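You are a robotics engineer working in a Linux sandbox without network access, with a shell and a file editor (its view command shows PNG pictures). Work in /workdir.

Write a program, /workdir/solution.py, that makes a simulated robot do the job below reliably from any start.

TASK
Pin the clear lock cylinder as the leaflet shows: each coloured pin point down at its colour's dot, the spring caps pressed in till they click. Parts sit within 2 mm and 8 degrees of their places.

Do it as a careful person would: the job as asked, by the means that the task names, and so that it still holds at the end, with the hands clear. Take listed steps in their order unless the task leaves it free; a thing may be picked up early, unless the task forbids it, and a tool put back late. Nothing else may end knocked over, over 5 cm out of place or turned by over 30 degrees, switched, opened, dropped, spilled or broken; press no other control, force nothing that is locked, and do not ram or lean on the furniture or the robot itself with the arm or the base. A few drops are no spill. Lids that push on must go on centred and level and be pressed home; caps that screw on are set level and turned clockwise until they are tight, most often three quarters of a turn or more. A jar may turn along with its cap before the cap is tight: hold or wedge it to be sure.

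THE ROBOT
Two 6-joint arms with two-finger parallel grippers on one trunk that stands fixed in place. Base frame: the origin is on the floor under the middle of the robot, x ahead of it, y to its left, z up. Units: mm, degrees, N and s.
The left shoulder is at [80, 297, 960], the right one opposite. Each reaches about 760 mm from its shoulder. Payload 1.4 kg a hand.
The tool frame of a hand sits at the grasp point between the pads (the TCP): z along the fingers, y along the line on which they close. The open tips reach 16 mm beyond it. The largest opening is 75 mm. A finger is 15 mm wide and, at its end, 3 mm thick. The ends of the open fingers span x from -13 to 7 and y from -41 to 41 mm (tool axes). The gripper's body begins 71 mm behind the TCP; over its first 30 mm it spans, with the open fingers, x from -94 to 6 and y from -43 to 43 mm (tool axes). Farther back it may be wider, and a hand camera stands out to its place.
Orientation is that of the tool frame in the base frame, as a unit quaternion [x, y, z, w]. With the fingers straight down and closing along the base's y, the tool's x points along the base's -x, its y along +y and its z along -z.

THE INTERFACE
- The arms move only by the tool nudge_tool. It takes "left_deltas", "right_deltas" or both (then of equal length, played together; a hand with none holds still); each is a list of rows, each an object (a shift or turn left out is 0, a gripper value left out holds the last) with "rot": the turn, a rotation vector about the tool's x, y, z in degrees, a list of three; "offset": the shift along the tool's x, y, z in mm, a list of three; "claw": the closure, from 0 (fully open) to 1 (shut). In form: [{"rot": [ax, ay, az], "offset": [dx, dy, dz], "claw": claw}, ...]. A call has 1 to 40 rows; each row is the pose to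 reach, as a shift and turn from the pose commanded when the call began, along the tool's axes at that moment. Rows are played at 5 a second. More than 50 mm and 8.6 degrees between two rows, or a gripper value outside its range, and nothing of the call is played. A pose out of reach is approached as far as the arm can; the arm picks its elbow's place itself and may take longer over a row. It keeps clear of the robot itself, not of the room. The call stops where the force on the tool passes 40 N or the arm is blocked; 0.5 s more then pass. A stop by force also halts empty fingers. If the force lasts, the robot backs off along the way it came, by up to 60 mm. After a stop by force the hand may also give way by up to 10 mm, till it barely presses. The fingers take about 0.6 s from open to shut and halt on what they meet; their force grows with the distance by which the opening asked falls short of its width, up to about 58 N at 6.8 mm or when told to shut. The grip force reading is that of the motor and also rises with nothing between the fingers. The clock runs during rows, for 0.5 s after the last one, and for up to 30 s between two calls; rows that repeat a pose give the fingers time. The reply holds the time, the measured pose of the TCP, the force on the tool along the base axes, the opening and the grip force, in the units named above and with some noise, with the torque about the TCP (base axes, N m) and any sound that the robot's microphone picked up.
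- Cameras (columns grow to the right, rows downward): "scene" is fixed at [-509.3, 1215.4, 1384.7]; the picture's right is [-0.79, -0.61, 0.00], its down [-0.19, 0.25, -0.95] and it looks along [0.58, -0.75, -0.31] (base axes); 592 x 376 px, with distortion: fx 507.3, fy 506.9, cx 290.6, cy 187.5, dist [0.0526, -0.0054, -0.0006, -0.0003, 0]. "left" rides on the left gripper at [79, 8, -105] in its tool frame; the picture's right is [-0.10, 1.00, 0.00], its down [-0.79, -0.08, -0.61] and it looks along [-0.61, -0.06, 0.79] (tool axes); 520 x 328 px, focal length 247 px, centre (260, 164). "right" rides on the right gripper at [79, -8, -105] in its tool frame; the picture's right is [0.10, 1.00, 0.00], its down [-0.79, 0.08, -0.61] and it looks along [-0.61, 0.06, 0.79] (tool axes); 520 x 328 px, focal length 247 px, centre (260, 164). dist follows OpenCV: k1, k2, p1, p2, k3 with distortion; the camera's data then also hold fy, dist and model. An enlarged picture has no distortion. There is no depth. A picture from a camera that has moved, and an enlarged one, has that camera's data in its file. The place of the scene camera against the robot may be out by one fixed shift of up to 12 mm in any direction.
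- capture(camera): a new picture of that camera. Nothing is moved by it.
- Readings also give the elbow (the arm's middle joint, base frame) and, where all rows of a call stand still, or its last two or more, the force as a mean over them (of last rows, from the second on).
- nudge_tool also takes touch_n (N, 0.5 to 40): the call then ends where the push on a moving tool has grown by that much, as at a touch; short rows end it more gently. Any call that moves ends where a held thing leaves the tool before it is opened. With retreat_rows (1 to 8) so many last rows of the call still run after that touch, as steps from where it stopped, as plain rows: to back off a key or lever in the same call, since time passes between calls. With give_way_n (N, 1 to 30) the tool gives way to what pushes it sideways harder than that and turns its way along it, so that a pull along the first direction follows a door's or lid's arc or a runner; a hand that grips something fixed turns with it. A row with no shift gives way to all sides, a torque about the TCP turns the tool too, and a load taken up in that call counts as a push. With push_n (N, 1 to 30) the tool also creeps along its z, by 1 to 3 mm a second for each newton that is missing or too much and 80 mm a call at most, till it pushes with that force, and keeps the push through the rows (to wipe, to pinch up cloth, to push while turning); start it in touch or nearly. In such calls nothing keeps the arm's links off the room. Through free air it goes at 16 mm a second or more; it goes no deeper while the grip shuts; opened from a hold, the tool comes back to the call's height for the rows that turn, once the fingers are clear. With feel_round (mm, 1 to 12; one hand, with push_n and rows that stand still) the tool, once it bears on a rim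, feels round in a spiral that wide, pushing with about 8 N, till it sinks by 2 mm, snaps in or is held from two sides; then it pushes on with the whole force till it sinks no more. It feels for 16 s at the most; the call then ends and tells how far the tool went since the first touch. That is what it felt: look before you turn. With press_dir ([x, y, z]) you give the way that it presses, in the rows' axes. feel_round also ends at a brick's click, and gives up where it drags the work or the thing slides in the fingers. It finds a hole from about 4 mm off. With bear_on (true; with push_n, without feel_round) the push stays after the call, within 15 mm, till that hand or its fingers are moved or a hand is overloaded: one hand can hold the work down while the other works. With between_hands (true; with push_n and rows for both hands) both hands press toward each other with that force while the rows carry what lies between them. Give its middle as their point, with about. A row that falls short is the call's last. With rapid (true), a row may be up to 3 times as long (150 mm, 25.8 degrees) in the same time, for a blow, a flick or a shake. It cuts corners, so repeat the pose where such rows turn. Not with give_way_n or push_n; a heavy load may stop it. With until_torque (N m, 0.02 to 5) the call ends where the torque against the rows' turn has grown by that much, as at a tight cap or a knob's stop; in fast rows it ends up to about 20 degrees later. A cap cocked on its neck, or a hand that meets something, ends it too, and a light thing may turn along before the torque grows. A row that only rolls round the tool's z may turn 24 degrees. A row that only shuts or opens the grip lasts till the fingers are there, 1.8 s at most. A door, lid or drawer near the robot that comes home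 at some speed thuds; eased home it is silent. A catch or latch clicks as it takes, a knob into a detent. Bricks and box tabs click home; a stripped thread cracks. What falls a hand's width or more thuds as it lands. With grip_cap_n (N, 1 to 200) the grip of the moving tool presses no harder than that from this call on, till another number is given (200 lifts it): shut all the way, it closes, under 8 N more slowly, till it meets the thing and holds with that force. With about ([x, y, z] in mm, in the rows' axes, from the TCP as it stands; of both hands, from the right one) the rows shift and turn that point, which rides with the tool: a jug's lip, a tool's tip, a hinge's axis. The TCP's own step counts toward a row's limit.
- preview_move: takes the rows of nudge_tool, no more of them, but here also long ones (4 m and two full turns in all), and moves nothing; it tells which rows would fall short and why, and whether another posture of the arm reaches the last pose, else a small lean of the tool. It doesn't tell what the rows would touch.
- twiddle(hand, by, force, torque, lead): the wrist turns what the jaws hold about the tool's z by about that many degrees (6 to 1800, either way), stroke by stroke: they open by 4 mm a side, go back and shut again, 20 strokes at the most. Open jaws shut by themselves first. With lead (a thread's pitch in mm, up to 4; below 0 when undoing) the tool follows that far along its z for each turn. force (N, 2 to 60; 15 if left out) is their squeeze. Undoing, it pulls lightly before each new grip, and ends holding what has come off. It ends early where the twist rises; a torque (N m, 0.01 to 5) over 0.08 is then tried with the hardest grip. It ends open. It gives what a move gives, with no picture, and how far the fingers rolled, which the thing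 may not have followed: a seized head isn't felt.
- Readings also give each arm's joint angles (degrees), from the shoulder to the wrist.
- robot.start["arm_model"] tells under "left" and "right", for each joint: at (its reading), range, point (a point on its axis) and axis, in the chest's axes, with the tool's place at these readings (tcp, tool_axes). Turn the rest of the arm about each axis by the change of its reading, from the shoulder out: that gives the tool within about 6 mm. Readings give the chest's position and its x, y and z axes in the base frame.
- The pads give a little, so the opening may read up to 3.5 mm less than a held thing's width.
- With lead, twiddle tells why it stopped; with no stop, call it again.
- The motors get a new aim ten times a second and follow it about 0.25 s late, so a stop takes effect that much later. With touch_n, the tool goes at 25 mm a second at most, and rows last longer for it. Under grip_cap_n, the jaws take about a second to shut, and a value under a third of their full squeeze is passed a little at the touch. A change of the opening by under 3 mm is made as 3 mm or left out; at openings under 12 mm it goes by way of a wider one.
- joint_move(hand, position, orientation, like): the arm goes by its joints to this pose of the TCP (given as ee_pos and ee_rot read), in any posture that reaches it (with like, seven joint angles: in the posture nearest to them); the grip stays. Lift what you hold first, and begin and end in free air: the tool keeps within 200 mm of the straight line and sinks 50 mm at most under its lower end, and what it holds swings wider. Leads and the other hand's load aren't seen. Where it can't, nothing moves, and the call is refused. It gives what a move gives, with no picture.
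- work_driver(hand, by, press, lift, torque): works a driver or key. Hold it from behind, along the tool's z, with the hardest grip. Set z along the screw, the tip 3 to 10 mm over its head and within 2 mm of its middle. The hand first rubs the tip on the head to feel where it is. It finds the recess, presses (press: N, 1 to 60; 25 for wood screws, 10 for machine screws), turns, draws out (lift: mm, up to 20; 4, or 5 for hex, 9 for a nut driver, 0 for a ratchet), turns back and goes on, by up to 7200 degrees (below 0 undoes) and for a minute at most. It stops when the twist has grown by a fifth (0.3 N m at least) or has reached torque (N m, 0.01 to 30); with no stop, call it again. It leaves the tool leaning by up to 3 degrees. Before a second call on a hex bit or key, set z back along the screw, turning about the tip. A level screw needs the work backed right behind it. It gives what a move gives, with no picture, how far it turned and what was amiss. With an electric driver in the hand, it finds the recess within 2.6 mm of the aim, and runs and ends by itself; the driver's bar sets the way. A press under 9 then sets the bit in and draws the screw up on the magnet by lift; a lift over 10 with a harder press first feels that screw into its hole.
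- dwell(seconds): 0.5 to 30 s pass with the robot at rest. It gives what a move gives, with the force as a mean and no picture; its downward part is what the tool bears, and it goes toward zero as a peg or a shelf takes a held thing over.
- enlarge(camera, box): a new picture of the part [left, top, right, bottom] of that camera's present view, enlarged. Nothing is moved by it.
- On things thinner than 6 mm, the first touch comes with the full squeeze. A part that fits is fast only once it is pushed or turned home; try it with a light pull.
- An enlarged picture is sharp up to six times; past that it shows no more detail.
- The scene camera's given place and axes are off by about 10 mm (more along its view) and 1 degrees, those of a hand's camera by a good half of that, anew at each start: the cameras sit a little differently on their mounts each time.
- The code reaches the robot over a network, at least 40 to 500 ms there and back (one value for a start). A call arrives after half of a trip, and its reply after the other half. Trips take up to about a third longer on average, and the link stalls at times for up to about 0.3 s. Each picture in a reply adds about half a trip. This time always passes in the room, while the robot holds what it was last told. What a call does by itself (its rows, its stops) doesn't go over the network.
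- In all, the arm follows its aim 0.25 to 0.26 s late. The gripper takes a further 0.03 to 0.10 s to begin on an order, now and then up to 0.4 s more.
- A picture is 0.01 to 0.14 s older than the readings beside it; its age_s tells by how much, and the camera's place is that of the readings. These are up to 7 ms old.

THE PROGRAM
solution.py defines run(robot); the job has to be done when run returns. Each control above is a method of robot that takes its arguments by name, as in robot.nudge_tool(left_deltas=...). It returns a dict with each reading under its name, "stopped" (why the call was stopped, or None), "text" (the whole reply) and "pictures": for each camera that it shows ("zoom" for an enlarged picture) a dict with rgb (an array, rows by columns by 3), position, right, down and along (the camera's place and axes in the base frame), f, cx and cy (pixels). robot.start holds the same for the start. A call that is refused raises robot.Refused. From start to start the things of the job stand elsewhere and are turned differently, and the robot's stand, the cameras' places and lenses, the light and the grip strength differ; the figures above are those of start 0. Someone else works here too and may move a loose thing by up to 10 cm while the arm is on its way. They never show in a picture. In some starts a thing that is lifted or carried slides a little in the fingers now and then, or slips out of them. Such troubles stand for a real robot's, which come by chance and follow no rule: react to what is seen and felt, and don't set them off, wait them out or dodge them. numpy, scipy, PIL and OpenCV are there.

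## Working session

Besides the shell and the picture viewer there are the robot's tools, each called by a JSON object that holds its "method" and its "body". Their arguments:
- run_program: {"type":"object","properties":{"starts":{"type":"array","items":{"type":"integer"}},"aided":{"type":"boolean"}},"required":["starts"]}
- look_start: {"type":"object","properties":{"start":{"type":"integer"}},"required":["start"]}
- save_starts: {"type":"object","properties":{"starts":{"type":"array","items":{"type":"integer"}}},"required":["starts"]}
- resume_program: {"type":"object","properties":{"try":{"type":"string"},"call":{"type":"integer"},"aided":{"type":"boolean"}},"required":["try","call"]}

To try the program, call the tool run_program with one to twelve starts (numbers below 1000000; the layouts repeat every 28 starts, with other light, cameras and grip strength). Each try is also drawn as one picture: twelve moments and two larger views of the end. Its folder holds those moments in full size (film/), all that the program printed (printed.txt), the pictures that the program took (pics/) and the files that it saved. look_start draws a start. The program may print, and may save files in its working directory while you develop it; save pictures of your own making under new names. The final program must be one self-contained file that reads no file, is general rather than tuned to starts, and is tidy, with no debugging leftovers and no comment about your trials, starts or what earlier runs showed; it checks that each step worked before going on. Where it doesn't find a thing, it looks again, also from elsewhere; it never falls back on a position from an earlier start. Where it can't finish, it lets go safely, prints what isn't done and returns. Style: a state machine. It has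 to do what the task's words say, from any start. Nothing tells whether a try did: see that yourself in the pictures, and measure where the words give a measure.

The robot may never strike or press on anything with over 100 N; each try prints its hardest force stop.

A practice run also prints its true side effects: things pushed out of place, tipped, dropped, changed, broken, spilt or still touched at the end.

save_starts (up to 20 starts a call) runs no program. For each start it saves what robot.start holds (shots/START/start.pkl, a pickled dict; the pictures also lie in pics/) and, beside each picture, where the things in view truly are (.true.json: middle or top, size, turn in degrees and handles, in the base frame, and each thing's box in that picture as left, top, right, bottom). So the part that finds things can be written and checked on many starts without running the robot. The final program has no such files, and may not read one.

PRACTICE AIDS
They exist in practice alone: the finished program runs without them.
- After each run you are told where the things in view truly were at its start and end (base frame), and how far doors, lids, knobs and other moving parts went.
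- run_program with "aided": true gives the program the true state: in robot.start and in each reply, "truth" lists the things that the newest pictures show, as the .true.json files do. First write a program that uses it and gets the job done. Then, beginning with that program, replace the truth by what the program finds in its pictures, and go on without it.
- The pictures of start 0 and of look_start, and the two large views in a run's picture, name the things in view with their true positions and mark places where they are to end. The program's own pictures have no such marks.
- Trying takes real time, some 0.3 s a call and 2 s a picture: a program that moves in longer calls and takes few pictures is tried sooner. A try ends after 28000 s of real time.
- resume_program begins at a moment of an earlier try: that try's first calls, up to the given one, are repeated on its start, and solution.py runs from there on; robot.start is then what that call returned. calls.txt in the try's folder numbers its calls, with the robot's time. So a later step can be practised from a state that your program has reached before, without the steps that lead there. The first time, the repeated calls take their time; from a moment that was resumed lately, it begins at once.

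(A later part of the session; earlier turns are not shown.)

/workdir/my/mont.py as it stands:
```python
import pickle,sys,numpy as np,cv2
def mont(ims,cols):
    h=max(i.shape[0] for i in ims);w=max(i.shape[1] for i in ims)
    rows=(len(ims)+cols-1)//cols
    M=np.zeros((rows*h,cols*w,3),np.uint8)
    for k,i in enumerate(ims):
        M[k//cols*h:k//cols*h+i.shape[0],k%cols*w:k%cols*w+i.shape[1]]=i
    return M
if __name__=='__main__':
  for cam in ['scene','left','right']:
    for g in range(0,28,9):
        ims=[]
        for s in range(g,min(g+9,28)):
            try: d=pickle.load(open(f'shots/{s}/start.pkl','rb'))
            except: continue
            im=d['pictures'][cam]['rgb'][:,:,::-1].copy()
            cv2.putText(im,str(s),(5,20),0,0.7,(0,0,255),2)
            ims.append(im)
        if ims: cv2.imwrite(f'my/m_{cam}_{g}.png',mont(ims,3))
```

```bash
cd /workdir; cat src/f_find.py src/g_plan.py
```

```text
# ---------------------------------------------------------------- finding the parts

TINTS = dict(red=(1, .38, .35), yellow=(1, .87, .3), green=(.48, 1, .57), orange=(1, .63, .33),
             blue=(.35, .54, 1), purple=(.79, .48, 1), driver=(1, .93, .86), cap=(1, .78, .35))


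def complex_of(pixels):
    return np.ascontiguousarray(pixels, np.float32).view(np.complex64)[..., 0]


def pixels_of(numbers):
    return np.ascontiguousarray(numbers, np.complex64)[..., None].view(np.float32)


def grain(view):
    """How the edges run in a picture, as doubled angles; near 1 in size where one stands out."""
    image = np.sqrt(view.smooth())
    field = ((cv2.Sobel(image, -1, 1, 0) + 1j * cv2.Sobel(image, -1, 0, 1))**2).sum(2)
    field = pixels_of(field / (np.abs(field) + 4 + .2 * cv2.blur(np.abs(field), (9, 9))))
    return cv2.blur(field, (45, 45)) - cv2.GaussianBlur(field, (0, 0), .8)


@functools.cache
def stencil(kind):
    """A turned part's outline: points and steps (along it, to its side, toward the eye), and
    for each the end that must face the eye for it to show."""
    profile, rows = PROFILES[kind], []
    if kind == 'cap':
        rows += [(z, side, 2, 0, 2, 0, 0) for z in range(1, 20, 2) for side in (-3, 0, 3)]
        rows += [(31.5, side, 7, 5, 0, 0, 0) for side in (-3.5, 0, 3.5)]
        profile = profile[2:]
    for (z, radius), (end, other) in zip(profile, profile[1:]):
        count = min(int((end - z) / 3), 12)
        rows += [(z + s * (end - z), side * (radius + s * (other - radius)), 0,
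                  (end - z) / count, side * (other - radius) / count, 0, 0)
                 for s in (np.arange(count) + .5) / max(count, 1) for side in (-1, 1)]
    rims = dict(driver=[(.8, 5.5, -1), (19.2, 5.5, 1)], cap=[(20, 5.5, -9), (36.2, 7.8, 1)],
                core=[(1, 24, -1), (128, 28, 0), (146, 28, 1)])
    for z, radius, end in rims.get(kind, [(1.5, 4, -1), (profile[-1][0] - .4, 5.8, 1)]):
        count = 12 if radius < 10 else 24
        for a in (np.arange(count) + .5) * 2 * np.pi / count:
            out = radius * np.array([np.cos(a), np.sin(a)])
            rows.append((z, *out, 0, *(out[::-1] * (-1, 1) * 2 * np.pi / count), end * (a > np.pi)))
    rows = np.array(rows, np.float32)
    rows[:, 0] -= profile[-1][0] / 2
    return rows[:, :3].T, rows[:, 3:6].T, rows[:, 6]


def in_sight(view, points, margin=8):
    seen = view.shows(view.project(points), margin)
    seen[seen] = ~behind(points[seen], view.eye, [RACK_BLOCK, *SCREENS[-3:]])
    return seen


def likeness(views, grains, kind, middles, axes):
    """For each pose of a part, how well its outline matches the views that show it (about 0 to 1)."""
    if len(middles) > 6000:
        return np.concatenate([likeness(views, grains, kind, middles[k:k + 6000], axes[k:k + 6000])
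                               for k in range(0, len(middles), 6000)])
    points, steps, ends = stencil(kind)
    total, count = np.zeros(len(middles)), np.full(len(middles), .7)
    for view, field in zip(views, grains):
        seen = in_sight(view, middles)
        middle, axis = middles[seen], axes[seen]
        side = unit(np.cross(axis, view.eye - middle))
        centre = complex_of(view.project(middle))[:, None]
        spans = np.stack([axis, side, np.cross(side, axis)], 1)
        depths = ((spans @ view.camera[:3, 2]) * view.scale(middle)[:, None] / view.f).astype(np.float32)
        spans = (complex_of(view.project(middle[:, None] + spans)) - centre) * (1 + depths)
        at = spans @ points / (1 + depths @ points)
        along = spans @ steps - at * (depths @ steps)
        facing = np.sign(((view.eye - middle) * axis).sum(1))[:, None]
        along *= (ends == 0) | (ends == facing)
        length = np.abs(along) + 1e-6
        found = complex_of(sample(field, pixels_of(centre + at)))
        total[seen] += ((found * along.conj()**2).real / length).sum(1) / length.sum(1)
        count[seen] += 1
    return total / count * (1.2 if kind == 'cap' else 1)


def terrain(points):
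    """The height of what a small part would rest on under each point."""
    boxes, flat = np.array([*HOLDER_BLOCKS, RACK_BLOCK, PLINTH], np.float32), points[..., :2]
    height = ground(points).astype(float)
    for box in boxes:
        height[((flat > box[:2]) & (flat < box[3:5])).all(-1)] = box[5]
    return height


def resting(kind, spots, yaws, slopes):
    """Middles and axes of a part that lies at the spots, sloping more or less over any step."""
    part = Part(kind, pose())
    along, radii = part.balls()[:, 2] - part.length / 2, part.balls()[:, 3]
    flat = np.stack([np.cos(yaws), np.sin(yaws), 0 * yaws], -1)
    under = terrain(spots[:, None] + 1.2 * along[:, None] * flat[:, None])
    rise = (under[:, -1] - under[:, 0]) * slopes + radii[-1] - radii[0]
    axes = unit(flat + rise[:, None] / (along[-1] - along[0] + 5) * EZ)
    return np.c_[spots[:, :2], (under + radii - along * axes[:, 2:]).max(1)], axes


def sunk(kind, middles, axes):
    """How far each pose would have the part stuck in the bench or a fixture, or an end afloat."""
    part, upright = Part(kind, pose()), np.abs(axes[:, 2]) > .98
    balls = np.tile(part.balls()[[[0, 1], [3, 4]]], (len(middles), 1, 1, 1))
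    balls[..., :3] = middles[:, None, None] + (balls[..., 2:3] - part.length / 2) * axes[:, None, None]
    room = np.sort(clearance(balls, far=8))
    afloat = np.where(upright, room[:, 0], room[:, 1] - 6 * np.abs(axes[:, 2]))
    in_holder = upright & (norm(middles[:, None, :2] - HOLDERS).min(1) < 2)
    return (np.maximum(-room[:, 0] - 1.2, 0) + np.maximum(afloat - 1.5, 0) / 2) * ~in_holder


def peaks(points, scores, apart, count):
    """Indices of the best points that keep a distance from each other."""
    order, found = np.argsort(-scores)[:20000], []
    while len(order) and len(found) < count:
        found.append(order[0])
        order = order[norm(points[order] - points[order[0]]) > apart]
    return np.array(found, int)


def climb(score, middles, axes, shift, tilt, rng, draws):
    """Improves each pose by ever finer random steps; returns the poses and their scores."""
    rows = np.arange(len(middles))
    for width in .65**np.arange(6):
        steps = width * rng.normal(size=(2, len(rows), draws, 3))
        steps[:, :, 0] = 0
        moved, tilted = middles[:, None] + shift * steps[0], unit(axes[:, None] + tilt * steps[1])
        scores = score(moved.reshape(-1, 3), tilted.reshape(-1, 3)).reshape(-1, draws)
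        best = scores.argmax(1)
        middles, axes = moved[rows, best], tilted[rows, best]
    return middles, axes, scores.max(1)


def busy_spots(views, grains, spots):
    """Those of the spots round which the views show edges that run in several directions."""
    total, count = np.zeros(len(spots)), np.full(len(spots), .3)
    for view, field in zip(views, grains):
        mixed = cv2.blur(norm(field), (35, 35)) - norm(cv2.blur(field, (35, 35)))
        seen = in_sight(view, spots)
        total[seen] += sample(mixed, view.project(spots[seen]))
        count[seen] += 1
    return spots[total / count > .045]


def white_of(view):
    """The colour that the grey mat has in a view."""
    pixels = view.project(np.mgrid[-150:130:12, -290:330:12, MAT_Z:MAT_Z + 1].reshape(3, -1).T)
    mat = sample(view.rgb, pixels)[view.shows(pixels)] + 1.
    mat = mat / mat.max(1, keepdims=True)
    mat = mat[mat.min(1) > .75]
    return np.median(mat, 0) if len(mat) > 5 else np.ones(3)


def tints(views, clouds):
    """The colour of each cloud of points, brightness aside; glare counts for little."""
    total = np.full((len(clouds), 3), 1e-6)
    for view in views:
        rgb = sample(view.rgb, view.project(clouds)) + 1.
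        weight = np.interp(rgb.max(2), (15, 60, 240, 254), (.03, 1, 1, .03))
        weight *= in_sight(view, clouds.reshape(-1, 3), 2).reshape(weight.shape)
        rgb /= white_of(view)
        total += (rgb * (weight / rgb.max(2))[..., None]).sum(1)
    return total / total.max(1, keepdims=True)


def discord(views, kind, middles, axes):
    """How far the colour that the views show at each pose is from the kind's own."""
    cloud = np.random.default_rng(0).uniform(-2.5, 2.5, (16, 3))
    seen = 1 - tints(views, (middles + (PROFILES[kind][-1][0] / 2 - 7) * axes)[:, None] + cloud)
    wanted = 1 - np.array(TINTS[kind])
    depth = np.clip(seen @ wanted / (wanted @ wanted), *((0, 2.5) if kind == 'driver' else (.5, 1.4)))
    return norm(seen - depth[:, None] * wanted)


class Search:
    """Looks for loose parts in a set of views."""

    def __init__(self, views):
        self.views, self.rng = views, np.random.default_rng(0)
        self.fine = [grain(view) for view in views]
        self.coarse, self.broad = ([cv2.GaussianBlur(field, (0, 0), blur) for field in self.fine]
                                   for blur in (1.8, 5))

    def score(self, kind, middles, axes):
        unlikely = 0
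        if kind != 'core':
            perched = (terrain(middles) > MAT_Z) & (axes[:, 2] < .98)
            unlikely = .05 * sunk(kind, middles, axes) + .07 * perched
        return likeness(self.views, self.fine, kind, middles, axes) - unlikely

    def lying(self, kind, spots, turns, count):
        """The most promising ways for a part to lie at the spots."""
        yaws = (np.arange(turns) + self.rng.random((len(spots), 1))) * 2 * np.pi / turns
        middles, axes = resting(kind, np.repeat(spots, turns, 0), yaws.ravel(),
                                self.rng.uniform(.3, 1.6, yaws.size))
        scores = likeness(self.views, self.broad if kind == 'core' else self.coarse, kind, middles, axes)
        best = peaks(middles + 6 * axes, scores, 6, count)
        return middles[best], axes[best]

    def refine(self, kind, middles, axes, shift, tilt):
        """The best few of many rough poses, made exact, as (score, part)."""
        score = functools.partial(self.score, kind)
        for draws, kept in ((30, 20), (150, 12)):
            middles, axes, scores = climb(score, middles, axes, shift, tilt, self.rng, draws)
            if kind != 'core':
                scores -= 1.2 * np.maximum(discord(self.views, kind, middles, axes) - .06, 0)
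            best = peaks(middles + 6 * axes, scores, 4, kept)
            middles, axes, scores = middles[best], axes[best], scores[best]
        return [(value, Part.at(kind, middle, axis)) for value, middle, axis in zip(scores, middles, axes)]

    def small(self, kinds, spots):
        """Candidates for pins and caps at the spots, as (score, part)."""
        spots, found, lying = busy_spots(self.views, self.fine, spots), [], {}
        for kind in kinds if len(spots) else []:
            length = PROFILES[kind][-1][0]
            shape = kind if kind == 'cap' else 'driver' if length < 24 else 'orange'
            if shape not in lying:
                lying[shape] = self.lying(shape, spots, *((18, 250) if kind == 'cap' else (9, 60)))
            middles, axes = lying[shape]
            if kind in PIN_LENGTH:
                middles, axes = np.tile(middles, (2, 1)), np.vstack([axes, -axes])
            found += self.refine(kind, middles, axes, 2, np.array([.15, .15, .25]))
            if kind != 'cap':
                middles, axes = np.c_[spots[:, :2], ground(spots) + length / 2], np.tile(EZ, (len(spots), 1))
                best = peaks(middles, likeness(self.views, self.coarse, kind, middles, axes), 8, 30)
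                found += self.refine(kind, middles[best], axes[best], np.array([1, 1, 0]), 0)
        return found

    def stowed(self):
        """Candidates for the key in its stand, the core in its cradle and caps in their rack."""
        parts = [Part(kind, pose(ALONG_BORE, at)) for kind, at in STOWED.items()]
        parts += [Part('cap', pose(at=(x, y, RACK_Z - CAP_SHANK))) for x, y in RACK]
        fits = [part.fit(self.views, np.diag([.5, .5, .5, 1, 1, 1])**2) for part in parts]
        return [(share - .25, part) for part, share in fits]

    def core(self, spots):
        """Candidates for the core, each rolled so that its mark lies where the views show red."""
        middles, axes = self.lying('core', spots, 48, 100)
        middles, axes = np.vstack([middles, middles - 18 * axes]), np.tile(axes, (2, 1))
        rolls = np.array([pose(turn(roll * EZ)) for roll in range(-100, 101, 2)])
        stripe, found = np.array([(0, 28, z, 0) for z in range(133, 144)], float), []
        for score, core in self.refine('core', middles, axes, 3, .07)[:4]:
            seen = tints(self.views, carried(core.frame @ rolls, stripe)[..., :3])
            redness = seen[:, 0] - seen[:, 1] + .5 * seen[:, 2]
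            redness -= cv2.blur(redness, (1, 15)).ravel()
            core = Part('core', core.frame @ rolls[redness.argmax()])
            core, share = core.fit(self.views, np.diag([1.5, 1.5, 1.5, 2, 2, 4])**2)
            found.append(((score + share + redness.max()) / 3.2, core))
        return found


def refit(part, views, shift, hidden=None):
    """Fits a part that may be off by shift mm, keeping it on what it stands or lies on."""
    def fit(guess, *doubt):
        return guess.fit(views, np.diag(doubt)**2, hidden=hidden)

    if not part.small:
        return fit(part, shift, shift / 2, shift, .5, 1, 2)
    if abs(part.axis[2]) > .98:
        return fit(part, shift, shift, .2, .3, .3, .1)
    leaning = fit(part, shift, .7, shift, 3, 3 * shift, .1)
    if abs(part.axis[2]) > .25 or np.ptp(terrain(carried(part.frame, part.balls()))):
        return leaning
    middles, axes = resting(part.kind, part.middle[None], np.radians([heading(part.axis)]), 1)
    flat = fit(Part.at(part.kind, middles[0], axes[0]), shift, .2, shift, .7, 3 * shift, .1)
    return flat if flat[1] > leaning[1] - .08 else leaning


def read_dots(views):
    """The colours of the dots in the chambers' order, and by how much that beats the next best."""
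    disc = np.random.default_rng(0).uniform(-2.3, 2.3, (20, 3)) * (1, 1, 0)
    seen = unit(1 - tints(views, np.array([(DOT_X, y, DOT_Z) for y in CHAMBERS])[:, None] + disc))
    ranked = sorted((sum(norm(dot - unit(1 - np.array(TINTS[colour]))) for dot, colour in zip(seen, order)),
                     order) for order in itertools.permutations(PIN_LENGTH))
    return ranked[0][1], ranked[1][0] - ranked[0][0]


def overlap(a, b):
    ours, theirs = (carried(part.frame, part.balls()) for part in (a, b))
    return (norm(ours[:, None, :3] - theirs[:, :3]) < .65 * (ours[:, 3:] + theirs[:, 3])).any()


def select(candidates, wanted, known):
    """The best candidates that fill the wanted numbers of each kind without overlapping."""
    wanted, chosen = collections.Counter(wanted), []
    for score, part in sorted(candidates, key=lambda entry: -entry[0]):
        others = known + [other for _, other in chosen]
        if score > .2 and wanted[part.kind] and not any(overlap(part, other) for other in others):
            wanted[part.kind] -= 1
            chosen.append((score, part))
    return chosen
# ---------------------------------------------------------------- choosing grips and viewpoints

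Grip = collections.namedtuple('Grip', 'frame width cost')
Plan = collections.namedtuple('Plan', 'cost arm grip pick put site')


def pinch(axes, on_part, on_pads):
    """The tool's pose that brings a point between the pads to a point of the part."""
    return pose(axes, np.subtract(on_part, axes @ on_pads))


@functools.cache
def grips(kind):
    """The ways to hold a part, as tool poses in its frame."""
    found, level = [], ALONG_BORE.T
    if kind == 'core':
        for tilt, lean in itertools.product(range(0, 60, 10), range(-40, 41, 8)):
            cost = abs(tilt - 35) / 20 + abs(lean) / 20
            found += [Grip(pinch(level @ attitude(way, tilt, lean), z * EZ, (-3, 0, 2)), width, cost + extra)
                      for way, z, width, extra in ((90, 140, 56, 1), (90, 144, 56, 3),
                                                   (90, 85, 49.4, 0), (-90, 75, 49.4, 0))]
    elif kind == 'key':
        found += [Grip(pinch(level @ attitude(90, tilt), BOW - 4 * EZ, (-3, 0, 2)), 2 * KEY_HALF,
                       abs(tilt - 35) / 20) for tilt in range(20, 61, 5)]
        for slant, tilt, deep in itertools.product((30, 35, 40), range(15, 55, 5), (8, 10)):
            axes = level @ attitude(0, tilt, slant)
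            shoulder = ((0, 12.3, KEY_SHOULDER) - BOW) @ axes[:, 1]
            found.append(Grip(pinch(axes, BOW + (shoulder - BOW_R) / 2 * axes[:, 1], (0, 0, deep)),
                              shoulder + BOW_R, deep / 2 + abs(tilt - 25) / 20))
    else:
        top, width = PROFILES[kind][-1][0], 2 * PROFILES[kind][-2][1]
        for tilt, down, shallow in itertools.product(range(-110, 151, 5), (1, 3, 5, 8), (0, 2, 4)):
            if down < 8 or kind != 'cap':
                cost = shallow + (5 - min(down, 5))**2 / 5 + abs(tilt - 25) / 25
                found.append(Grip(pinch(attitude(0, tilt), (top - down) * EZ, (1, 0, 9 + shallow)),
                                  width, cost))
    return found


SPINS = np.array([pose(turn([0, 0, a])) for a in range(0, 360, 10)])


class Site:
    """Where a part is taken or let go: its poses there (one will do), and the way in and out."""

    def __init__(self, frames, approach, mouth=None, costs=0):
        self.frames, self.approach = np.array(frames), np.array(approach)
        self.mouth, self.costs = mouth, np.array(costs)

    def tools(self, arm, holds):
        """The tool's poses, and what they cost, for each of a stack of holds on the part."""
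        tools, costs = self.frames @ holds[:, None], self.costs
        if self.mouth is not None:
            sink = sink_of(holds)[:, None]
            tools[..., 2, 3] -= sink
            costs = costs + np.where(sink > 5, (10 - sink)**2 / 3, np.inf)
        return tools, costs + posture_cost(arm, tools, self.approach)


def chamber_site(y):
    mouth = np.array([LOCK_X, y, LOCK_TOP])
    return Site(shifted(SPINS, mouth), 24 * EZ, mouth)


def bore_site(kind):
    seat = pose(ALONG_BORE, SEATED[kind])
    return Site([shifted(seat, -short * EY) for short in (4, 14)], -136 * EY, costs=(0, 1))


def site_of(part):
    """The place where a part is; a driver may be taken by either end."""
    if not part.small:
        return Site([part.frame], 45 * EZ)
    ways = [part] + [part.reversed()] * (part.kind == 'driver')
    return Site(np.vstack([way.frame @ SPINS for way in ways]), 30 * EZ)


def free_places(kind, rods, count, rng):
    """Poses in which a part could lie on the mat with room all round it, its grips facing up."""
    spots = rng.uniform((BOARD[0] + 45, BOARD[2] + 45, 0), (BOARD[1] - 45, BOARD[3] - 45, 0), (3000, 3))
    middles, axes = resting(kind, spots, rng.uniform(-np.pi, np.pi, len(spots)), 1)
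    length, radius = PROFILES[kind][-1]
    line = middles[:, None] + np.linspace(-.5, .5, 7)[:, None] * length * axes[:, None]
    line[..., 2] = MAT_Z + radius + 8
    room = clearance(np.dstack([line, np.zeros(line.shape[:2])]), rods, FIXTURES[:-1], far=50)
    free = (room > radius + 12) & (terrain(line) == MAT_Z).all(1)
    frames = np.array([Part.at(kind, *place).frame for place in zip(middles[free], axes[free][:count])])
    return frames.reshape(-1, 4, 4) @ pose(turn(-90 * EZ * (kind != 'core')))


def reach_of(grip):
    """How far a small part that stands upright reaches below the fingers."""
    balls = carried(grip, hand_balls(0)[:16])
    return (balls[..., 2] - balls[..., 3]).min(-1)


def sink_of(grip):
    """How deep into a hole the part is taken before it is let go."""
    return np.minimum(reach_of(grip) - 1.5, 10)


def posture_cost(arm, tools, approach):
    """For a stack of poses, each reached by a straight approach: infinite where out of reach."""
    cost = 0
    for share in (0, 1):
        q = arm.solve(shifted(tools, share * approach))
        room = np.minimum(joint_room(q), np.nan_to_num(q[..., 2] - 22) / 2)
        cost = cost + np.where(room > 3, np.maximum(14 - room, 0)**2 / 30
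                               + (q[..., 4] / 40)**2 + (q[..., 5] / 90)**2, np.inf)
    return cost


def crowding_cost(tools, approach, gap, rods):
    sweep = np.array([shifted(tools, share * approach) for share in (0, .3, 1)])
    room = clearance(carried(sweep, hand_balls(gap)), rods, far=6).min(0)
    return np.where(room > .4, np.maximum(5 - room, 0)**2 / 2, np.inf)


def opening(grip):
    return min(grip.width + 10, FULL_GAP)


def best_pose(tools, costs, approach, gap, rods, limit=np.inf):
    """The cheapest of the tool's poses once crowding is counted, and its cost."""
    hopeful = [k for k in np.argsort(costs)[:40] if costs[k] < limit]
    if not hopeful:
        return None, np.inf
    total = costs[hopeful] + crowding_cost(tools[hopeful], approach, gap, rods)
    return tools[hopeful[total.argmin()]], total.min()


def best_plan(arms, kind, source, target, rods, limit):
    """The cheapest way to take a part from site to site, if there is one under the limit."""
    options, best = grips(kind), None
    holds, own = (np.array(column) for column in list(zip(*options))[::2])
    ends = {arm: (*source.tools(arm, holds), *target.tools(arm, holds)) for arm in arms}
    least = np.array([own + ends[arm][1].min(1) + ends[arm][3].min(1) for arm in arms])
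    for which, k in zip(*np.unravel_index(np.argsort(least, None), least.shape)):
        if least[which, k] >= limit - .5:
            break
        picks, pick_costs, puts, put_costs = (table[k] for table in ends[arms[which]])
        gap, spare = opening(options[k]), limit - own[k]
        pick, first = best_pose(picks, pick_costs, source.approach, gap, rods, spare - put_costs.min())
        put, second = best_pose(puts, put_costs, target.approach, gap, rods, spare - first)
        if first + second < spare:
            limit = own[k] + first + second
            best = Plan(limit, arms[which], options[k], pick, put, target)
    return best


def relay_plan(arms, part, target, rods, limit, rng):
    """A plan to lay a part down where it can be taken better; its cost is that of both legs."""
    source, best = site_of(part), None
    for attempt in range(16):
        stops = Site(free_places(part.kind, rods, 120 // (1 + attempt), rng), source.approach)
        onward = best_plan(arms[attempt % 2:][:1], part.kind, stops, target, rods, min(limit, 30))
        if onward:
            stop = site_of(Part(part.kind, onward.pick @ inv(onward.grip.frame)))
            first = best_plan(arms, part.kind, source, stop, rods, limit - onward.cost)
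            if first:
                limit = first.cost + onward.cost
                best = first._replace(cost=limit)
        if best and attempt >= 3:
            break
    return best


def best_touch(arms, point, way, rods):
    """An arm, a tool pose and a point of the shut fingers with which to press on a point."""
    if way[2]:
        pad, choices = (1.7, 0, FINGER_TIP), itertools.product(range(-60, 61, 10), range(-10, 50, 5), [0])
    else:
        pad, choices = (-1, 4, 8), itertools.product((-15, 0, 15), range(0, 55, 5), range(0, 30, 5))
    choices = np.array(list(choices))
    tools = np.array([pinch(attitude(*choice), point, pad) for choice in choices])
    found = [(*best_pose(tools, posture_cost(arm, tools, -15 * way) + np.abs(choices) @ (.02, .06, .05),
                         -15 * way, 0, rods), arm) for arm in arms]
    tool, cost, arm = min(found, key=lambda option: option[1] + (option[2] is not arms[0]))
    if cost == np.inf:
        raise Trouble('no hand can press there')
    return arm, tool, np.array(pad)


@functools.cache
def glances():
    """Tool axes, each with a direction in the picture's free half and a share of the distance."""
    draws = np.random.default_rng(0).uniform((-170, -30, -45, -.6, -.42, .9),
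                                             (170, 80, 45, .6, -.2, 1.5), (5000, 6))
    return (np.array([attitude(*draw[:3]) for draw in draws]),
            unit(np.c_[draws[:, 3:5], np.ones(len(draws))]), draws[:, 5])


def viewpoint(arm, point, distance, fault, rods, room=18):
    """Joint readings from which the camera sees a point; fault(eyes) rates the camera's places."""
    axes, sights, shares = glances()
    eyes = point - np.einsum('nij,nj->ni', axes @ arm.lens[:3, :3], sights) * shares[:, None] * distance
    tools = np.tile(np.eye(4), (len(axes), 1, 1))
    tools[:, :3, :3], tools[:, :3, 3] = axes, eyes - axes @ arm.lens[:3, 3]
    q = arm.solve(tools)
    cost = fault(eyes) + 20 * shares + np.abs(q - arm.q).max(1) / 12 + (q[:, 4] / 25)**2
    fit = (joint_room(q) > 5) & (q[:, 2] > 35) & (q[:, 2] < 150) & (tools[:, 2, 3] > 70)
    order = np.nonzero(fit)[0][np.argsort(cost[fit])]
    for some in np.array_split(order, 1 + len(order) // 40) if len(order) else []:
        free = clearance(carried(tools[some], hand_balls(arm.gap)), rods, far=room + 1) > room
        if free.any():
            return q[some[free.argmax()]]
    raise Trouble(f'the {arm.name} camera finds no place to look from')


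def vantages(arms, spots, weights, count, rng):
    """Arms and joint readings from which, taken together, the spots are seen best from above."""
    options = []
    for arm in arms:
        draws = rng.uniform((-140, -30, -20, -230, -480), (140, 15, 20, 50, 480), (2500, 5))
        tools = np.array([pose(attitude(*draw[:3]), (*draw[3:], 180)) for draw in draws])
        q = arm.solve(tools)
        view = copy.deepcopy(arm.wide)
        view.hide([apply(inv(arm.lens), hull) for hull in hand_hulls(0, 4)])
        for k in np.nonzero((joint_room(q) > 5) & (q[:, 2] > 40) & (q[:, 2] < 140))[0]:
            view.camera = tools[k] @ arm.lens
            seen = view.shows(view.project(spots), 15) & ~behind(spots, view.eye, SCREENS[-2:])
            options.append((arm, q[k], view.eye, seen * unit(view.eye - spots)[:, 2]**4))
    chosen = []
    for _ in range(count):
        best = max(options, key=lambda option: weights @ option[3])
        weights = weights * (1 - .6 * best[3])
        options = [option for option in options if norm(option[2] - best[2]) > 90]
        chosen.append(best)
    return [option[:2] for option in sorted(chosen, key=lambda o: (o[0].name, o[1][5] > 0, o[2][1]))]
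```

```bash
cd /workdir; cat src/h_job.py src/dev.py my/b.sh my/lib.py my/pe.py
```

```text
# ---------------------------------------------------------------- the job


class Job:
    """The state machine. Each state is a method that returns the next one."""

    def __init__(self, robot):
        self.robot = robot
        self.arms = [Arm(robot, 'left'), Arm(robot, 'right')]
        self.arms[0].other, self.arms[1].other = self.arms[::-1]
        self.loose, self.fitted = [], []
        self.rng = np.random.default_rng(1)

    # ---- getting about

    def rods(self, but=None):
        return [rod for part in self.loose + self.fitted if part is not but for rod in part.rods()]

    def go(self, arm, q, gap=None):
        """Takes an arm to other joint readings by a free way, the other arm resting at home."""
        if q is not arm.home:
            self.park(arm.other)
        rods = self.rods() + [(ball[:3], EZ, ball[3], ball[3] + 10) for ball in arm.other.balls()]
        balls = np.vstack([hand_balls(width) for width in {arm.gap, arm.gap if gap is None else gap}])
        if arm.held:
            balls = np.vstack([balls, carried(arm.held.frame, arm.held.balls())])

        def room(path):
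            return clearance(np.array([np.vstack([carried(arm.tool(at), balls), link_balls(arm.root, at)])
                                       for at in path]), rods)

        if not arm.travel(*arm.route(q, room), gap=gap):
            raise Trouble(f'the {arm.name} arm was stopped on its way')

    def park(self, arm):
        if np.abs(arm.q - arm.home).max() > 5:
            self.go(arm, arm.home)

    # ---- finding the kit and the hands' true places

    def find_kit(self, arm):
        ahead = -25 * arm.side
        if arm.other.in_kit is not None:
            ahead = heading(apply(arm.other.shoulder @ inv(arm.other.root), (-90, 40, 0)) - arm.shoulder[:3, 3])
        for posture, sweep in itertools.product(((22, 88, 76), (5, 100, 72), (30, 70, 70)), (0, -15, 15)):
            arm.travel(np.array([ahead + sweep * arm.side, *posture, 0, 0]))
            view = arm.snap()
            view.camera = shifted(arm.shoulder @ forward(arm.q) @ arm.mount, -BENCH_HEIGHT * EZ)
            camera = find_kit(view)
            if camera is not None:
                arm.in_kit = shifted(arm.shoulder, camera[:3, 3] - view.eye - BENCH_HEIGHT * EZ)
                x, information, _ = fit_camera([view], camera, np.diag([1, 1, 1, .2, .2, .2])**2)
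                arm.learn(camera @ twist(x), information)
                return
        raise Trouble(f'the {arm.name} camera does not find the kit')

    def calibrate(self, arm):
        """Looks at the kit from ever more different postures, then at the fingers."""
        rng, matched = np.random.default_rng(0), 0
        for _ in range(20000):
            target = rng.uniform((-120, 100 * arm.side, MAT_Z), (0, 160 + 100 * arm.side, MAT_Z))
            axes = attitude(rng.uniform(-100, 100), rng.uniform(-25, 25), rng.normal() * 12)
            sight, lens = axes @ (-.45, 0, .89), axes @ arm.mount[:3, 3]
            distance = (rng.uniform(180, 215) + lens[2] - MAT_Z) / sight[2]
            q = arm.solve(pose(axes, target + sight * distance - lens))
            if joint_room(q) > 2 and q[2] < 135 and abs(q[4]) < 40 and np.abs(q - arm.q).max() < 25 + 20 * matched:
                arm.travel(q)
                matched += arm.locate([arm.snap()])
                if matched >= 7:
                    arm.learn_fingers()
                    if arm.knows_fingers:
                        return
        raise Trouble(f'the {arm.name} hand cannot be calibrated')

    def wake(self):
        for arm in self.arms:
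            arm.anchor()
            arm.travel(arm.home, gap=0)
        for arm in self.arms:
            self.find_kit(arm)
            self.calibrate(arm)
            arm.travel(arm.home, gap=0)

    # ---- finding the parts

    def overlook(self, count, middle, spread):
        """Views down on the bench, most of them round a place."""
        spots = np.mgrid[-240:150:30, -510:480:30, 15:16].reshape(3, -1).T.astype(float)
        weights = 1 / (1 + (norm(spots[:, :2] - middle[:2]) / spread)**4)
        views = []
        for arm, q in vantages(self.arms, spots, weights, count, self.rng):
            self.go(arm, q, gap=0)
            views.append(arm.panorama())
            arm.locate(views[-1:], self.rods())
        return views
# ---- development harness (not part of the final program)
import sys as _sys, pickle as _pk, time as _tm, os as _os, traceback as _tb
np.set_printoptions(precision=2,suppress=True,linewidth=220)
cv2.setNumThreads(1)
class Rec:
    def __init__(s,robot):
        s._r=robot;s.start=robot.start;s.Refused=robot.Refused;s.n=0;s.truth=robot.start.get('truth');s._f=open('log.pk','wb');s.t=0;s.views=[];s.TR={};s._v=open('views.pk','wb')
        _pk.dump(('start',{},robot.start),s._f)
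    def __getattr__(s,name):
        if name.startswith('_'): raise AttributeError(name)
        def f(**k):
            s.n+=1
            try: r=getattr(s._r,name)(**k)
            except s.Refused as e: print('#%d REFUSED'%s.n,name,e);raise
            s.truth=r.get('truth',s.truth);s.t=r.get('time',s.t)
            for t in r.get('truth') or []: s.TR[t['name'],tuple(t['centre'])]=dict(t,n=s.n)
            _pk.dump((name,k,{**r,'pictures':{}}),s._f)
            if r['stopped'] or 'short by' in r['text']: print('#%d STOP'%s.n,r['stopped'],[l for l in r['text'].split('\n') if 'short' in l])
            for l in r['text'].split('\n'):
                if 'sound' in l or 'heard' in l: print('#%d'%s.n,l)
            return r
        return f
def dev(main):
    def run(robot):
        out=_sys.stdout;_sys.stdout=open('out.txt','w',buffering=1);t=_tm.time();global R;R=Rec(robot)
        try: main(R)
        except Exception: _tb.print_exc(file=_sys.stdout);print('CRASH',_tb.format_exc()[-80:],file=out)
        while R.views: _flush()
        print('calls',R.n,'real %.0f cpu %.0f'%(_tm.time()-t,_tm.process_time()));R._f.close();_sys.stdout=out
    return run
def D(*a): print('#%d'%R.n,*[round(float(x),2) if isinstance(x,(float,np.floating)) else x for x in a])
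def save(name,obj): _pk.dump(obj,open(name+'.pkl','wb'))
def vd(v): return dict(v.__dict__)
def _st(a): return {k:(vd(v) if k=='wide' else (v.kind,v.frame) if k=='held' and v else v) for k,v in a.__dict__.items() if k not in('robot','other')}
def ckpt(name,arms,extra=None): save('ck_'+name,([_st(a) for a in arms],extra,R.n));D('CKPT',name)
def restore(path):
    st,extra,R.n=_pk.load(open(path,'rb'));arms=[]
    for d in st:
        a=Arm.__new__(Arm);a.__dict__.update(d);a.robot=R;w=View.__new__(View);w.__dict__.update(d['wide']);a.wide=w;a.__dict__.pop('droop',None);a.held=None if d['held'] is None else Part(*d['held']);a.note(a.reply);arms.append(a)
    arms[0].other,arms[1].other=arms[::-1]
    return arms,extra
def draw(name,views,parts):
    ims=[]
    for v in views:
        im=v.rgb[:,:,::-1].copy()
        for p in parts:
            P=apply(p.frame,p.edges(apply(inv(p.frame),v.eye))[:,0]);px=v.project(P)
            for q in px[v.shows(px)]: cv2.circle(im,tuple(np.rint(q*16).astype(int).tolist()),10,(0,255,0),-1,cv2.LINE_AA,4)
        ims.append(im[::-1,::-1])
    cv2.imwrite('d_%03d_%s.jpg'%(R.n,name),np.hstack(ims))
_vo=Arm.view_of
def _view_of(self,picture):
    v=_vo(self,picture);R.views.append((R.n,self.name,self.gap,v))
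    while len(R.views)>8: _flush()
    return v
def _flush():
    n,name,gap,v=R.views.pop(0);d=vd(v);d.update(n=n,arm=name,gap=gap,rgb=cv2.imencode('.png',v.rgb,[cv2.IMWRITE_PNG_COMPRESSION,1])[1],free=cv2.imencode('.png',v.free)[1]);_pk.dump(d,R._v);R._v.flush()
Arm.view_of=_view_of
_loc=Arm.locate
def _locate(self,*a,**k):
    b=self.tool();ok=_loc(self,*a,**k);D('  loc',self.name,'OK' if ok else 'FAIL',self.match,-self.miss(b,(0,0,10))[:3].round(1));return ok
Arm.locate=_locate
#!/bin/bash
# b.sh ex/file.py ... : builds a development solution.py
cd /workdir
( for f in src/[a-h]_*.py src/dev.py "$@"; do cat $f; echo; echo; done ) > solution.py && python3 -m py_compile solution.py
import sys,os,pickle,glob,json,time
sys.path.insert(0,'/workdir/my')
from mont import mont
for _f in sorted(glob.glob('/workdir/src/[a-h]_*.py')):
    exec(compile(open(_f).read(),_f,'exec'))
np.set_printoptions(precision=2,suppress=True,linewidth=220)
def mkview(d):
    v=View.__new__(View);v.__dict__.update(d);return v
def load(p): return pickle.load(open(p,'rb'))
def canvas(v,s=2): return cv2.resize(v.rgb[:,:,::-1].copy(),None,fx=s,fy=s,interpolation=cv2.INTER_CUBIC)
def dots(im,px,s=2,col=(0,255,0),r=1):
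    for p in px:
        if np.abs(p).max()<1e4: cv2.circle(im,tuple(np.rint(((p+.5)*s-.5)*16).astype(int).tolist()),int(r*16),col,-1,cv2.LINE_AA,4)
def show(ims,cols,name='a'): cv2.imwrite('/workdir/my/%s.png'%name,mont(ims,cols))
def logs(d):
    f=open(d+'/log.pk','rb');o=[]
    while True:
        try:o.append(pickle.load(f))
        except Exception:return o
def ortho(views,o,u,w,ur,wr,s=4,step=10,gam=1):
    U,W=np.meshgrid(np.arange(ur[0],ur[1],1/s),np.arange(wr[1],wr[0],-1/s));P=np.array(o)+U[...,None]*u+W[...,None]*w
    im=np.zeros((*U.shape,3),np.uint8)
    for v in views:
        px=v.project(P);m=v.shows(px,0);im[m]=sample(v.rgb,px)[m][:,::-1]
    im=(255*(im/255.)**gam).astype(np.uint8)
    for a in range(-500,500,step):
        for b in range(-500,500,step):
            if ur[0]<=a<ur[1] and wr[0]<b<=wr[1]: cv2.drawMarker(im,(int((a-ur[0])*s),int((wr[1]-b)*s)),(255,255,0),0,4)
        if ur[0]<=a<ur[1]: cv2.putText(im,str(a),(int((a-ur[0])*s)-8,10),0,.33,(255,100,0))
        if wr[0]<a<=wr[1]: cv2.putText(im,str(a),(0,int((wr[1]-a)*s)+3),0,.33,(255,100,0))
    return im
def overlay(v,parts,s=1,r=.7):
    im=canvas(v,s)
    for p in parts:
        rows=p.edges(apply(inv(p.frame),v.eye));P=apply(p.frame,rows[:,0]);P=P[~behind(P,v.eye,SCREENS)];dots(im,v.project(P),s,r=r)
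    return im
def moves(d):
    Lg=logs(d);rb=type('R',(),dict(start=Lg[0][2]));A={n:Arm(rb,n) for n in('left','right')};out=dict(left=[],right=[])
    for i,(name,k,r) in enumerate(Lg):
        if name=='joint_move': a=A[k['hand']];a.aim=a.q;a.note(r)
        if name=='nudge_tool':
            for h,a in A.items():
                if h+'_deltas' in k:
                    aims=np.array([a.aim]+[inverse(forward(a.aim)@pose(turn(w['rot']),w['offset'])) for w in k[h+'_deltas']]);q0=a.q;a.aim=aims[-1];a.note(r)
                    out[h].append(dict(n=i,aims=aims,q0=q0,q=a.q,r=r))
    return out
def getarms(path):
    st,extra,n=load(path);arms=[]
    for d in st:
        a=Arm.__new__(Arm);a.__dict__.update(d);a.wide=mkview(d['wide']);a.__dict__.pop('droop',None);a.held=None if d['held'] is None else Part(*d['held']);a.note(a.reply);arms.append(a)
    arms[0].other,arms[1].other=arms[::-1]
    for a in arms: a.robot=type('R',(),dict(start=load('/workdir/shots/0/start.pkl')))
    return arms,extra
def views(d,lo=0,hi=1e9):
    f=open(d+'/views.pk','rb');o=[]
    while True:
        try:x=pickle.load(f)
        except Exception:return o
        if x['n']>hi: return o
        if x['n']>=lo: x['rgb']=cv2.imdecode(x['rgb'],1);x['free']=cv2.imdecode(x['free'],0);o.append(mkview(x))
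def survey(k):
    d='/workdir/sur/%d'%k
    c='/workdir/sur/c%d.pkl'%k
    if not os.path.exists(c):
        pickle.dump([v.__dict__ for v in views(d) if v.size[0]>1000],open(c,'wb'))
    V=[mkview(x) for x in load(c)]
    return V,truth(k)
def truth(k):
    T={}
    for t in load('/workdir/sur/%d/ck_sur.pkl'%k)[1]: T[t['name'],tuple(t['centre'])]=t
    for f in glob.glob('/workdir/shots/%d/pics/*.true.json'%k)+glob.glob('/workdir/shots/%d/*.true.json'%k):
        J=json.load(open(f));J=J if isinstance(J,list) else J.get('things',[])
        for t in J:
            if 'centre' in t and not any(t['name']==n and norm(np.subtract(c,t['centre']))<4 for n,c in T): T[t['name'],tuple(t['centre'])]=t
    T=list(T.values());key=[t for t in T if 'giant' in t['name']][0]
    o=np.array([key['centre'][0]-82,key['centre'][1]+181,740])
    kind=lambda n:{'cylinder':'core','giant':'key','spring':'cap'}.get(n.split()[0],n.split()[0])
    return [dict(t,at=np.array(t['centre'])-o,kind=kind(t['name'])) for t in T]
def crop(v,P,span=50,n=100):
    w=unit(P-v.eye);r=unit(np.cross(w,EZ) if abs(w[2])<.999 else EX);d=np.cross(w,r)
    g=(np.arange(n)-n/2+.5)*span/n;G=P+g[None,:,None]*r+g[:,None,None]*d
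    return sample(v.rgb,v.project(G))[:,:,::-1].copy()
def world(k):
    arms,_=getarms('/workdir/sur/%d/ck_sur.pkl'%k)
    P=[Part(kind,f) for s,kind,f in load('/workdir/sur/w%d.pkl'%k)]
    if k==11:
        P=[p for p in P if norm(p.middle-(-171,62,12))>5]+[Part.at('cap',(-163,58,15),unit([-.75,.5,-.41]))]
    return arms,P
exec(open('/workdir/my/lib.py').read())
cv2.setNumThreads(1)
rng=np.random.default_rng(0)
f=lambda pl:'XX' if pl is None else '%s%.0f'%(pl.arm.name[0],pl.cost)
for k in map(int,sys.argv[1:]):
    arms,P=world(k);t0=time.time();out=[]
    rods=lambda but:[r for p in P if p is not but for r in p.rods()]
    def do(p,site):
        pl=best_plan(arms,p.kind,site_of(p),site,rods(p),60)
        if pl and pl.cost<20: return
        t=time.time();r=relay_plan(arms,p,site,rods(p),80,rng)
        q=r and Part(p.kind,r.put@inv(r.grip.frame))
        out.append('%s(%d,%d h%d t%d):%s>%s%s %.0fs'%(p.kind,*p.middle[:2],heading(p.axis),angle(p.axis,EZ),f(pl),f(r),'(%d,%d h%d)'%(*q.middle[:2],heading(q.axis)) if r else '',time.time()-t))
    for kind in('core','key'):
        p=[p for p in P if p.kind==kind][0];do(p,bore_site(kind));p.frame=pose(ALONG_BORE,SEATED[kind])
    for i,c in enumerate('green purple orange red yellow blue'.split()):
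        do([p for p in P if p.kind==c][0],chamber_site(CHAMBERS[i]))
    P=[p for p in P if p.kind not in PIN_LENGTH]
    for p in P:
        if p.kind in('driver','cap'): do(p,chamber_site(CHAMBERS[2]))
    print(k,'%.0fs'%(time.time()-t0),' | '.join(out),flush=True)
```

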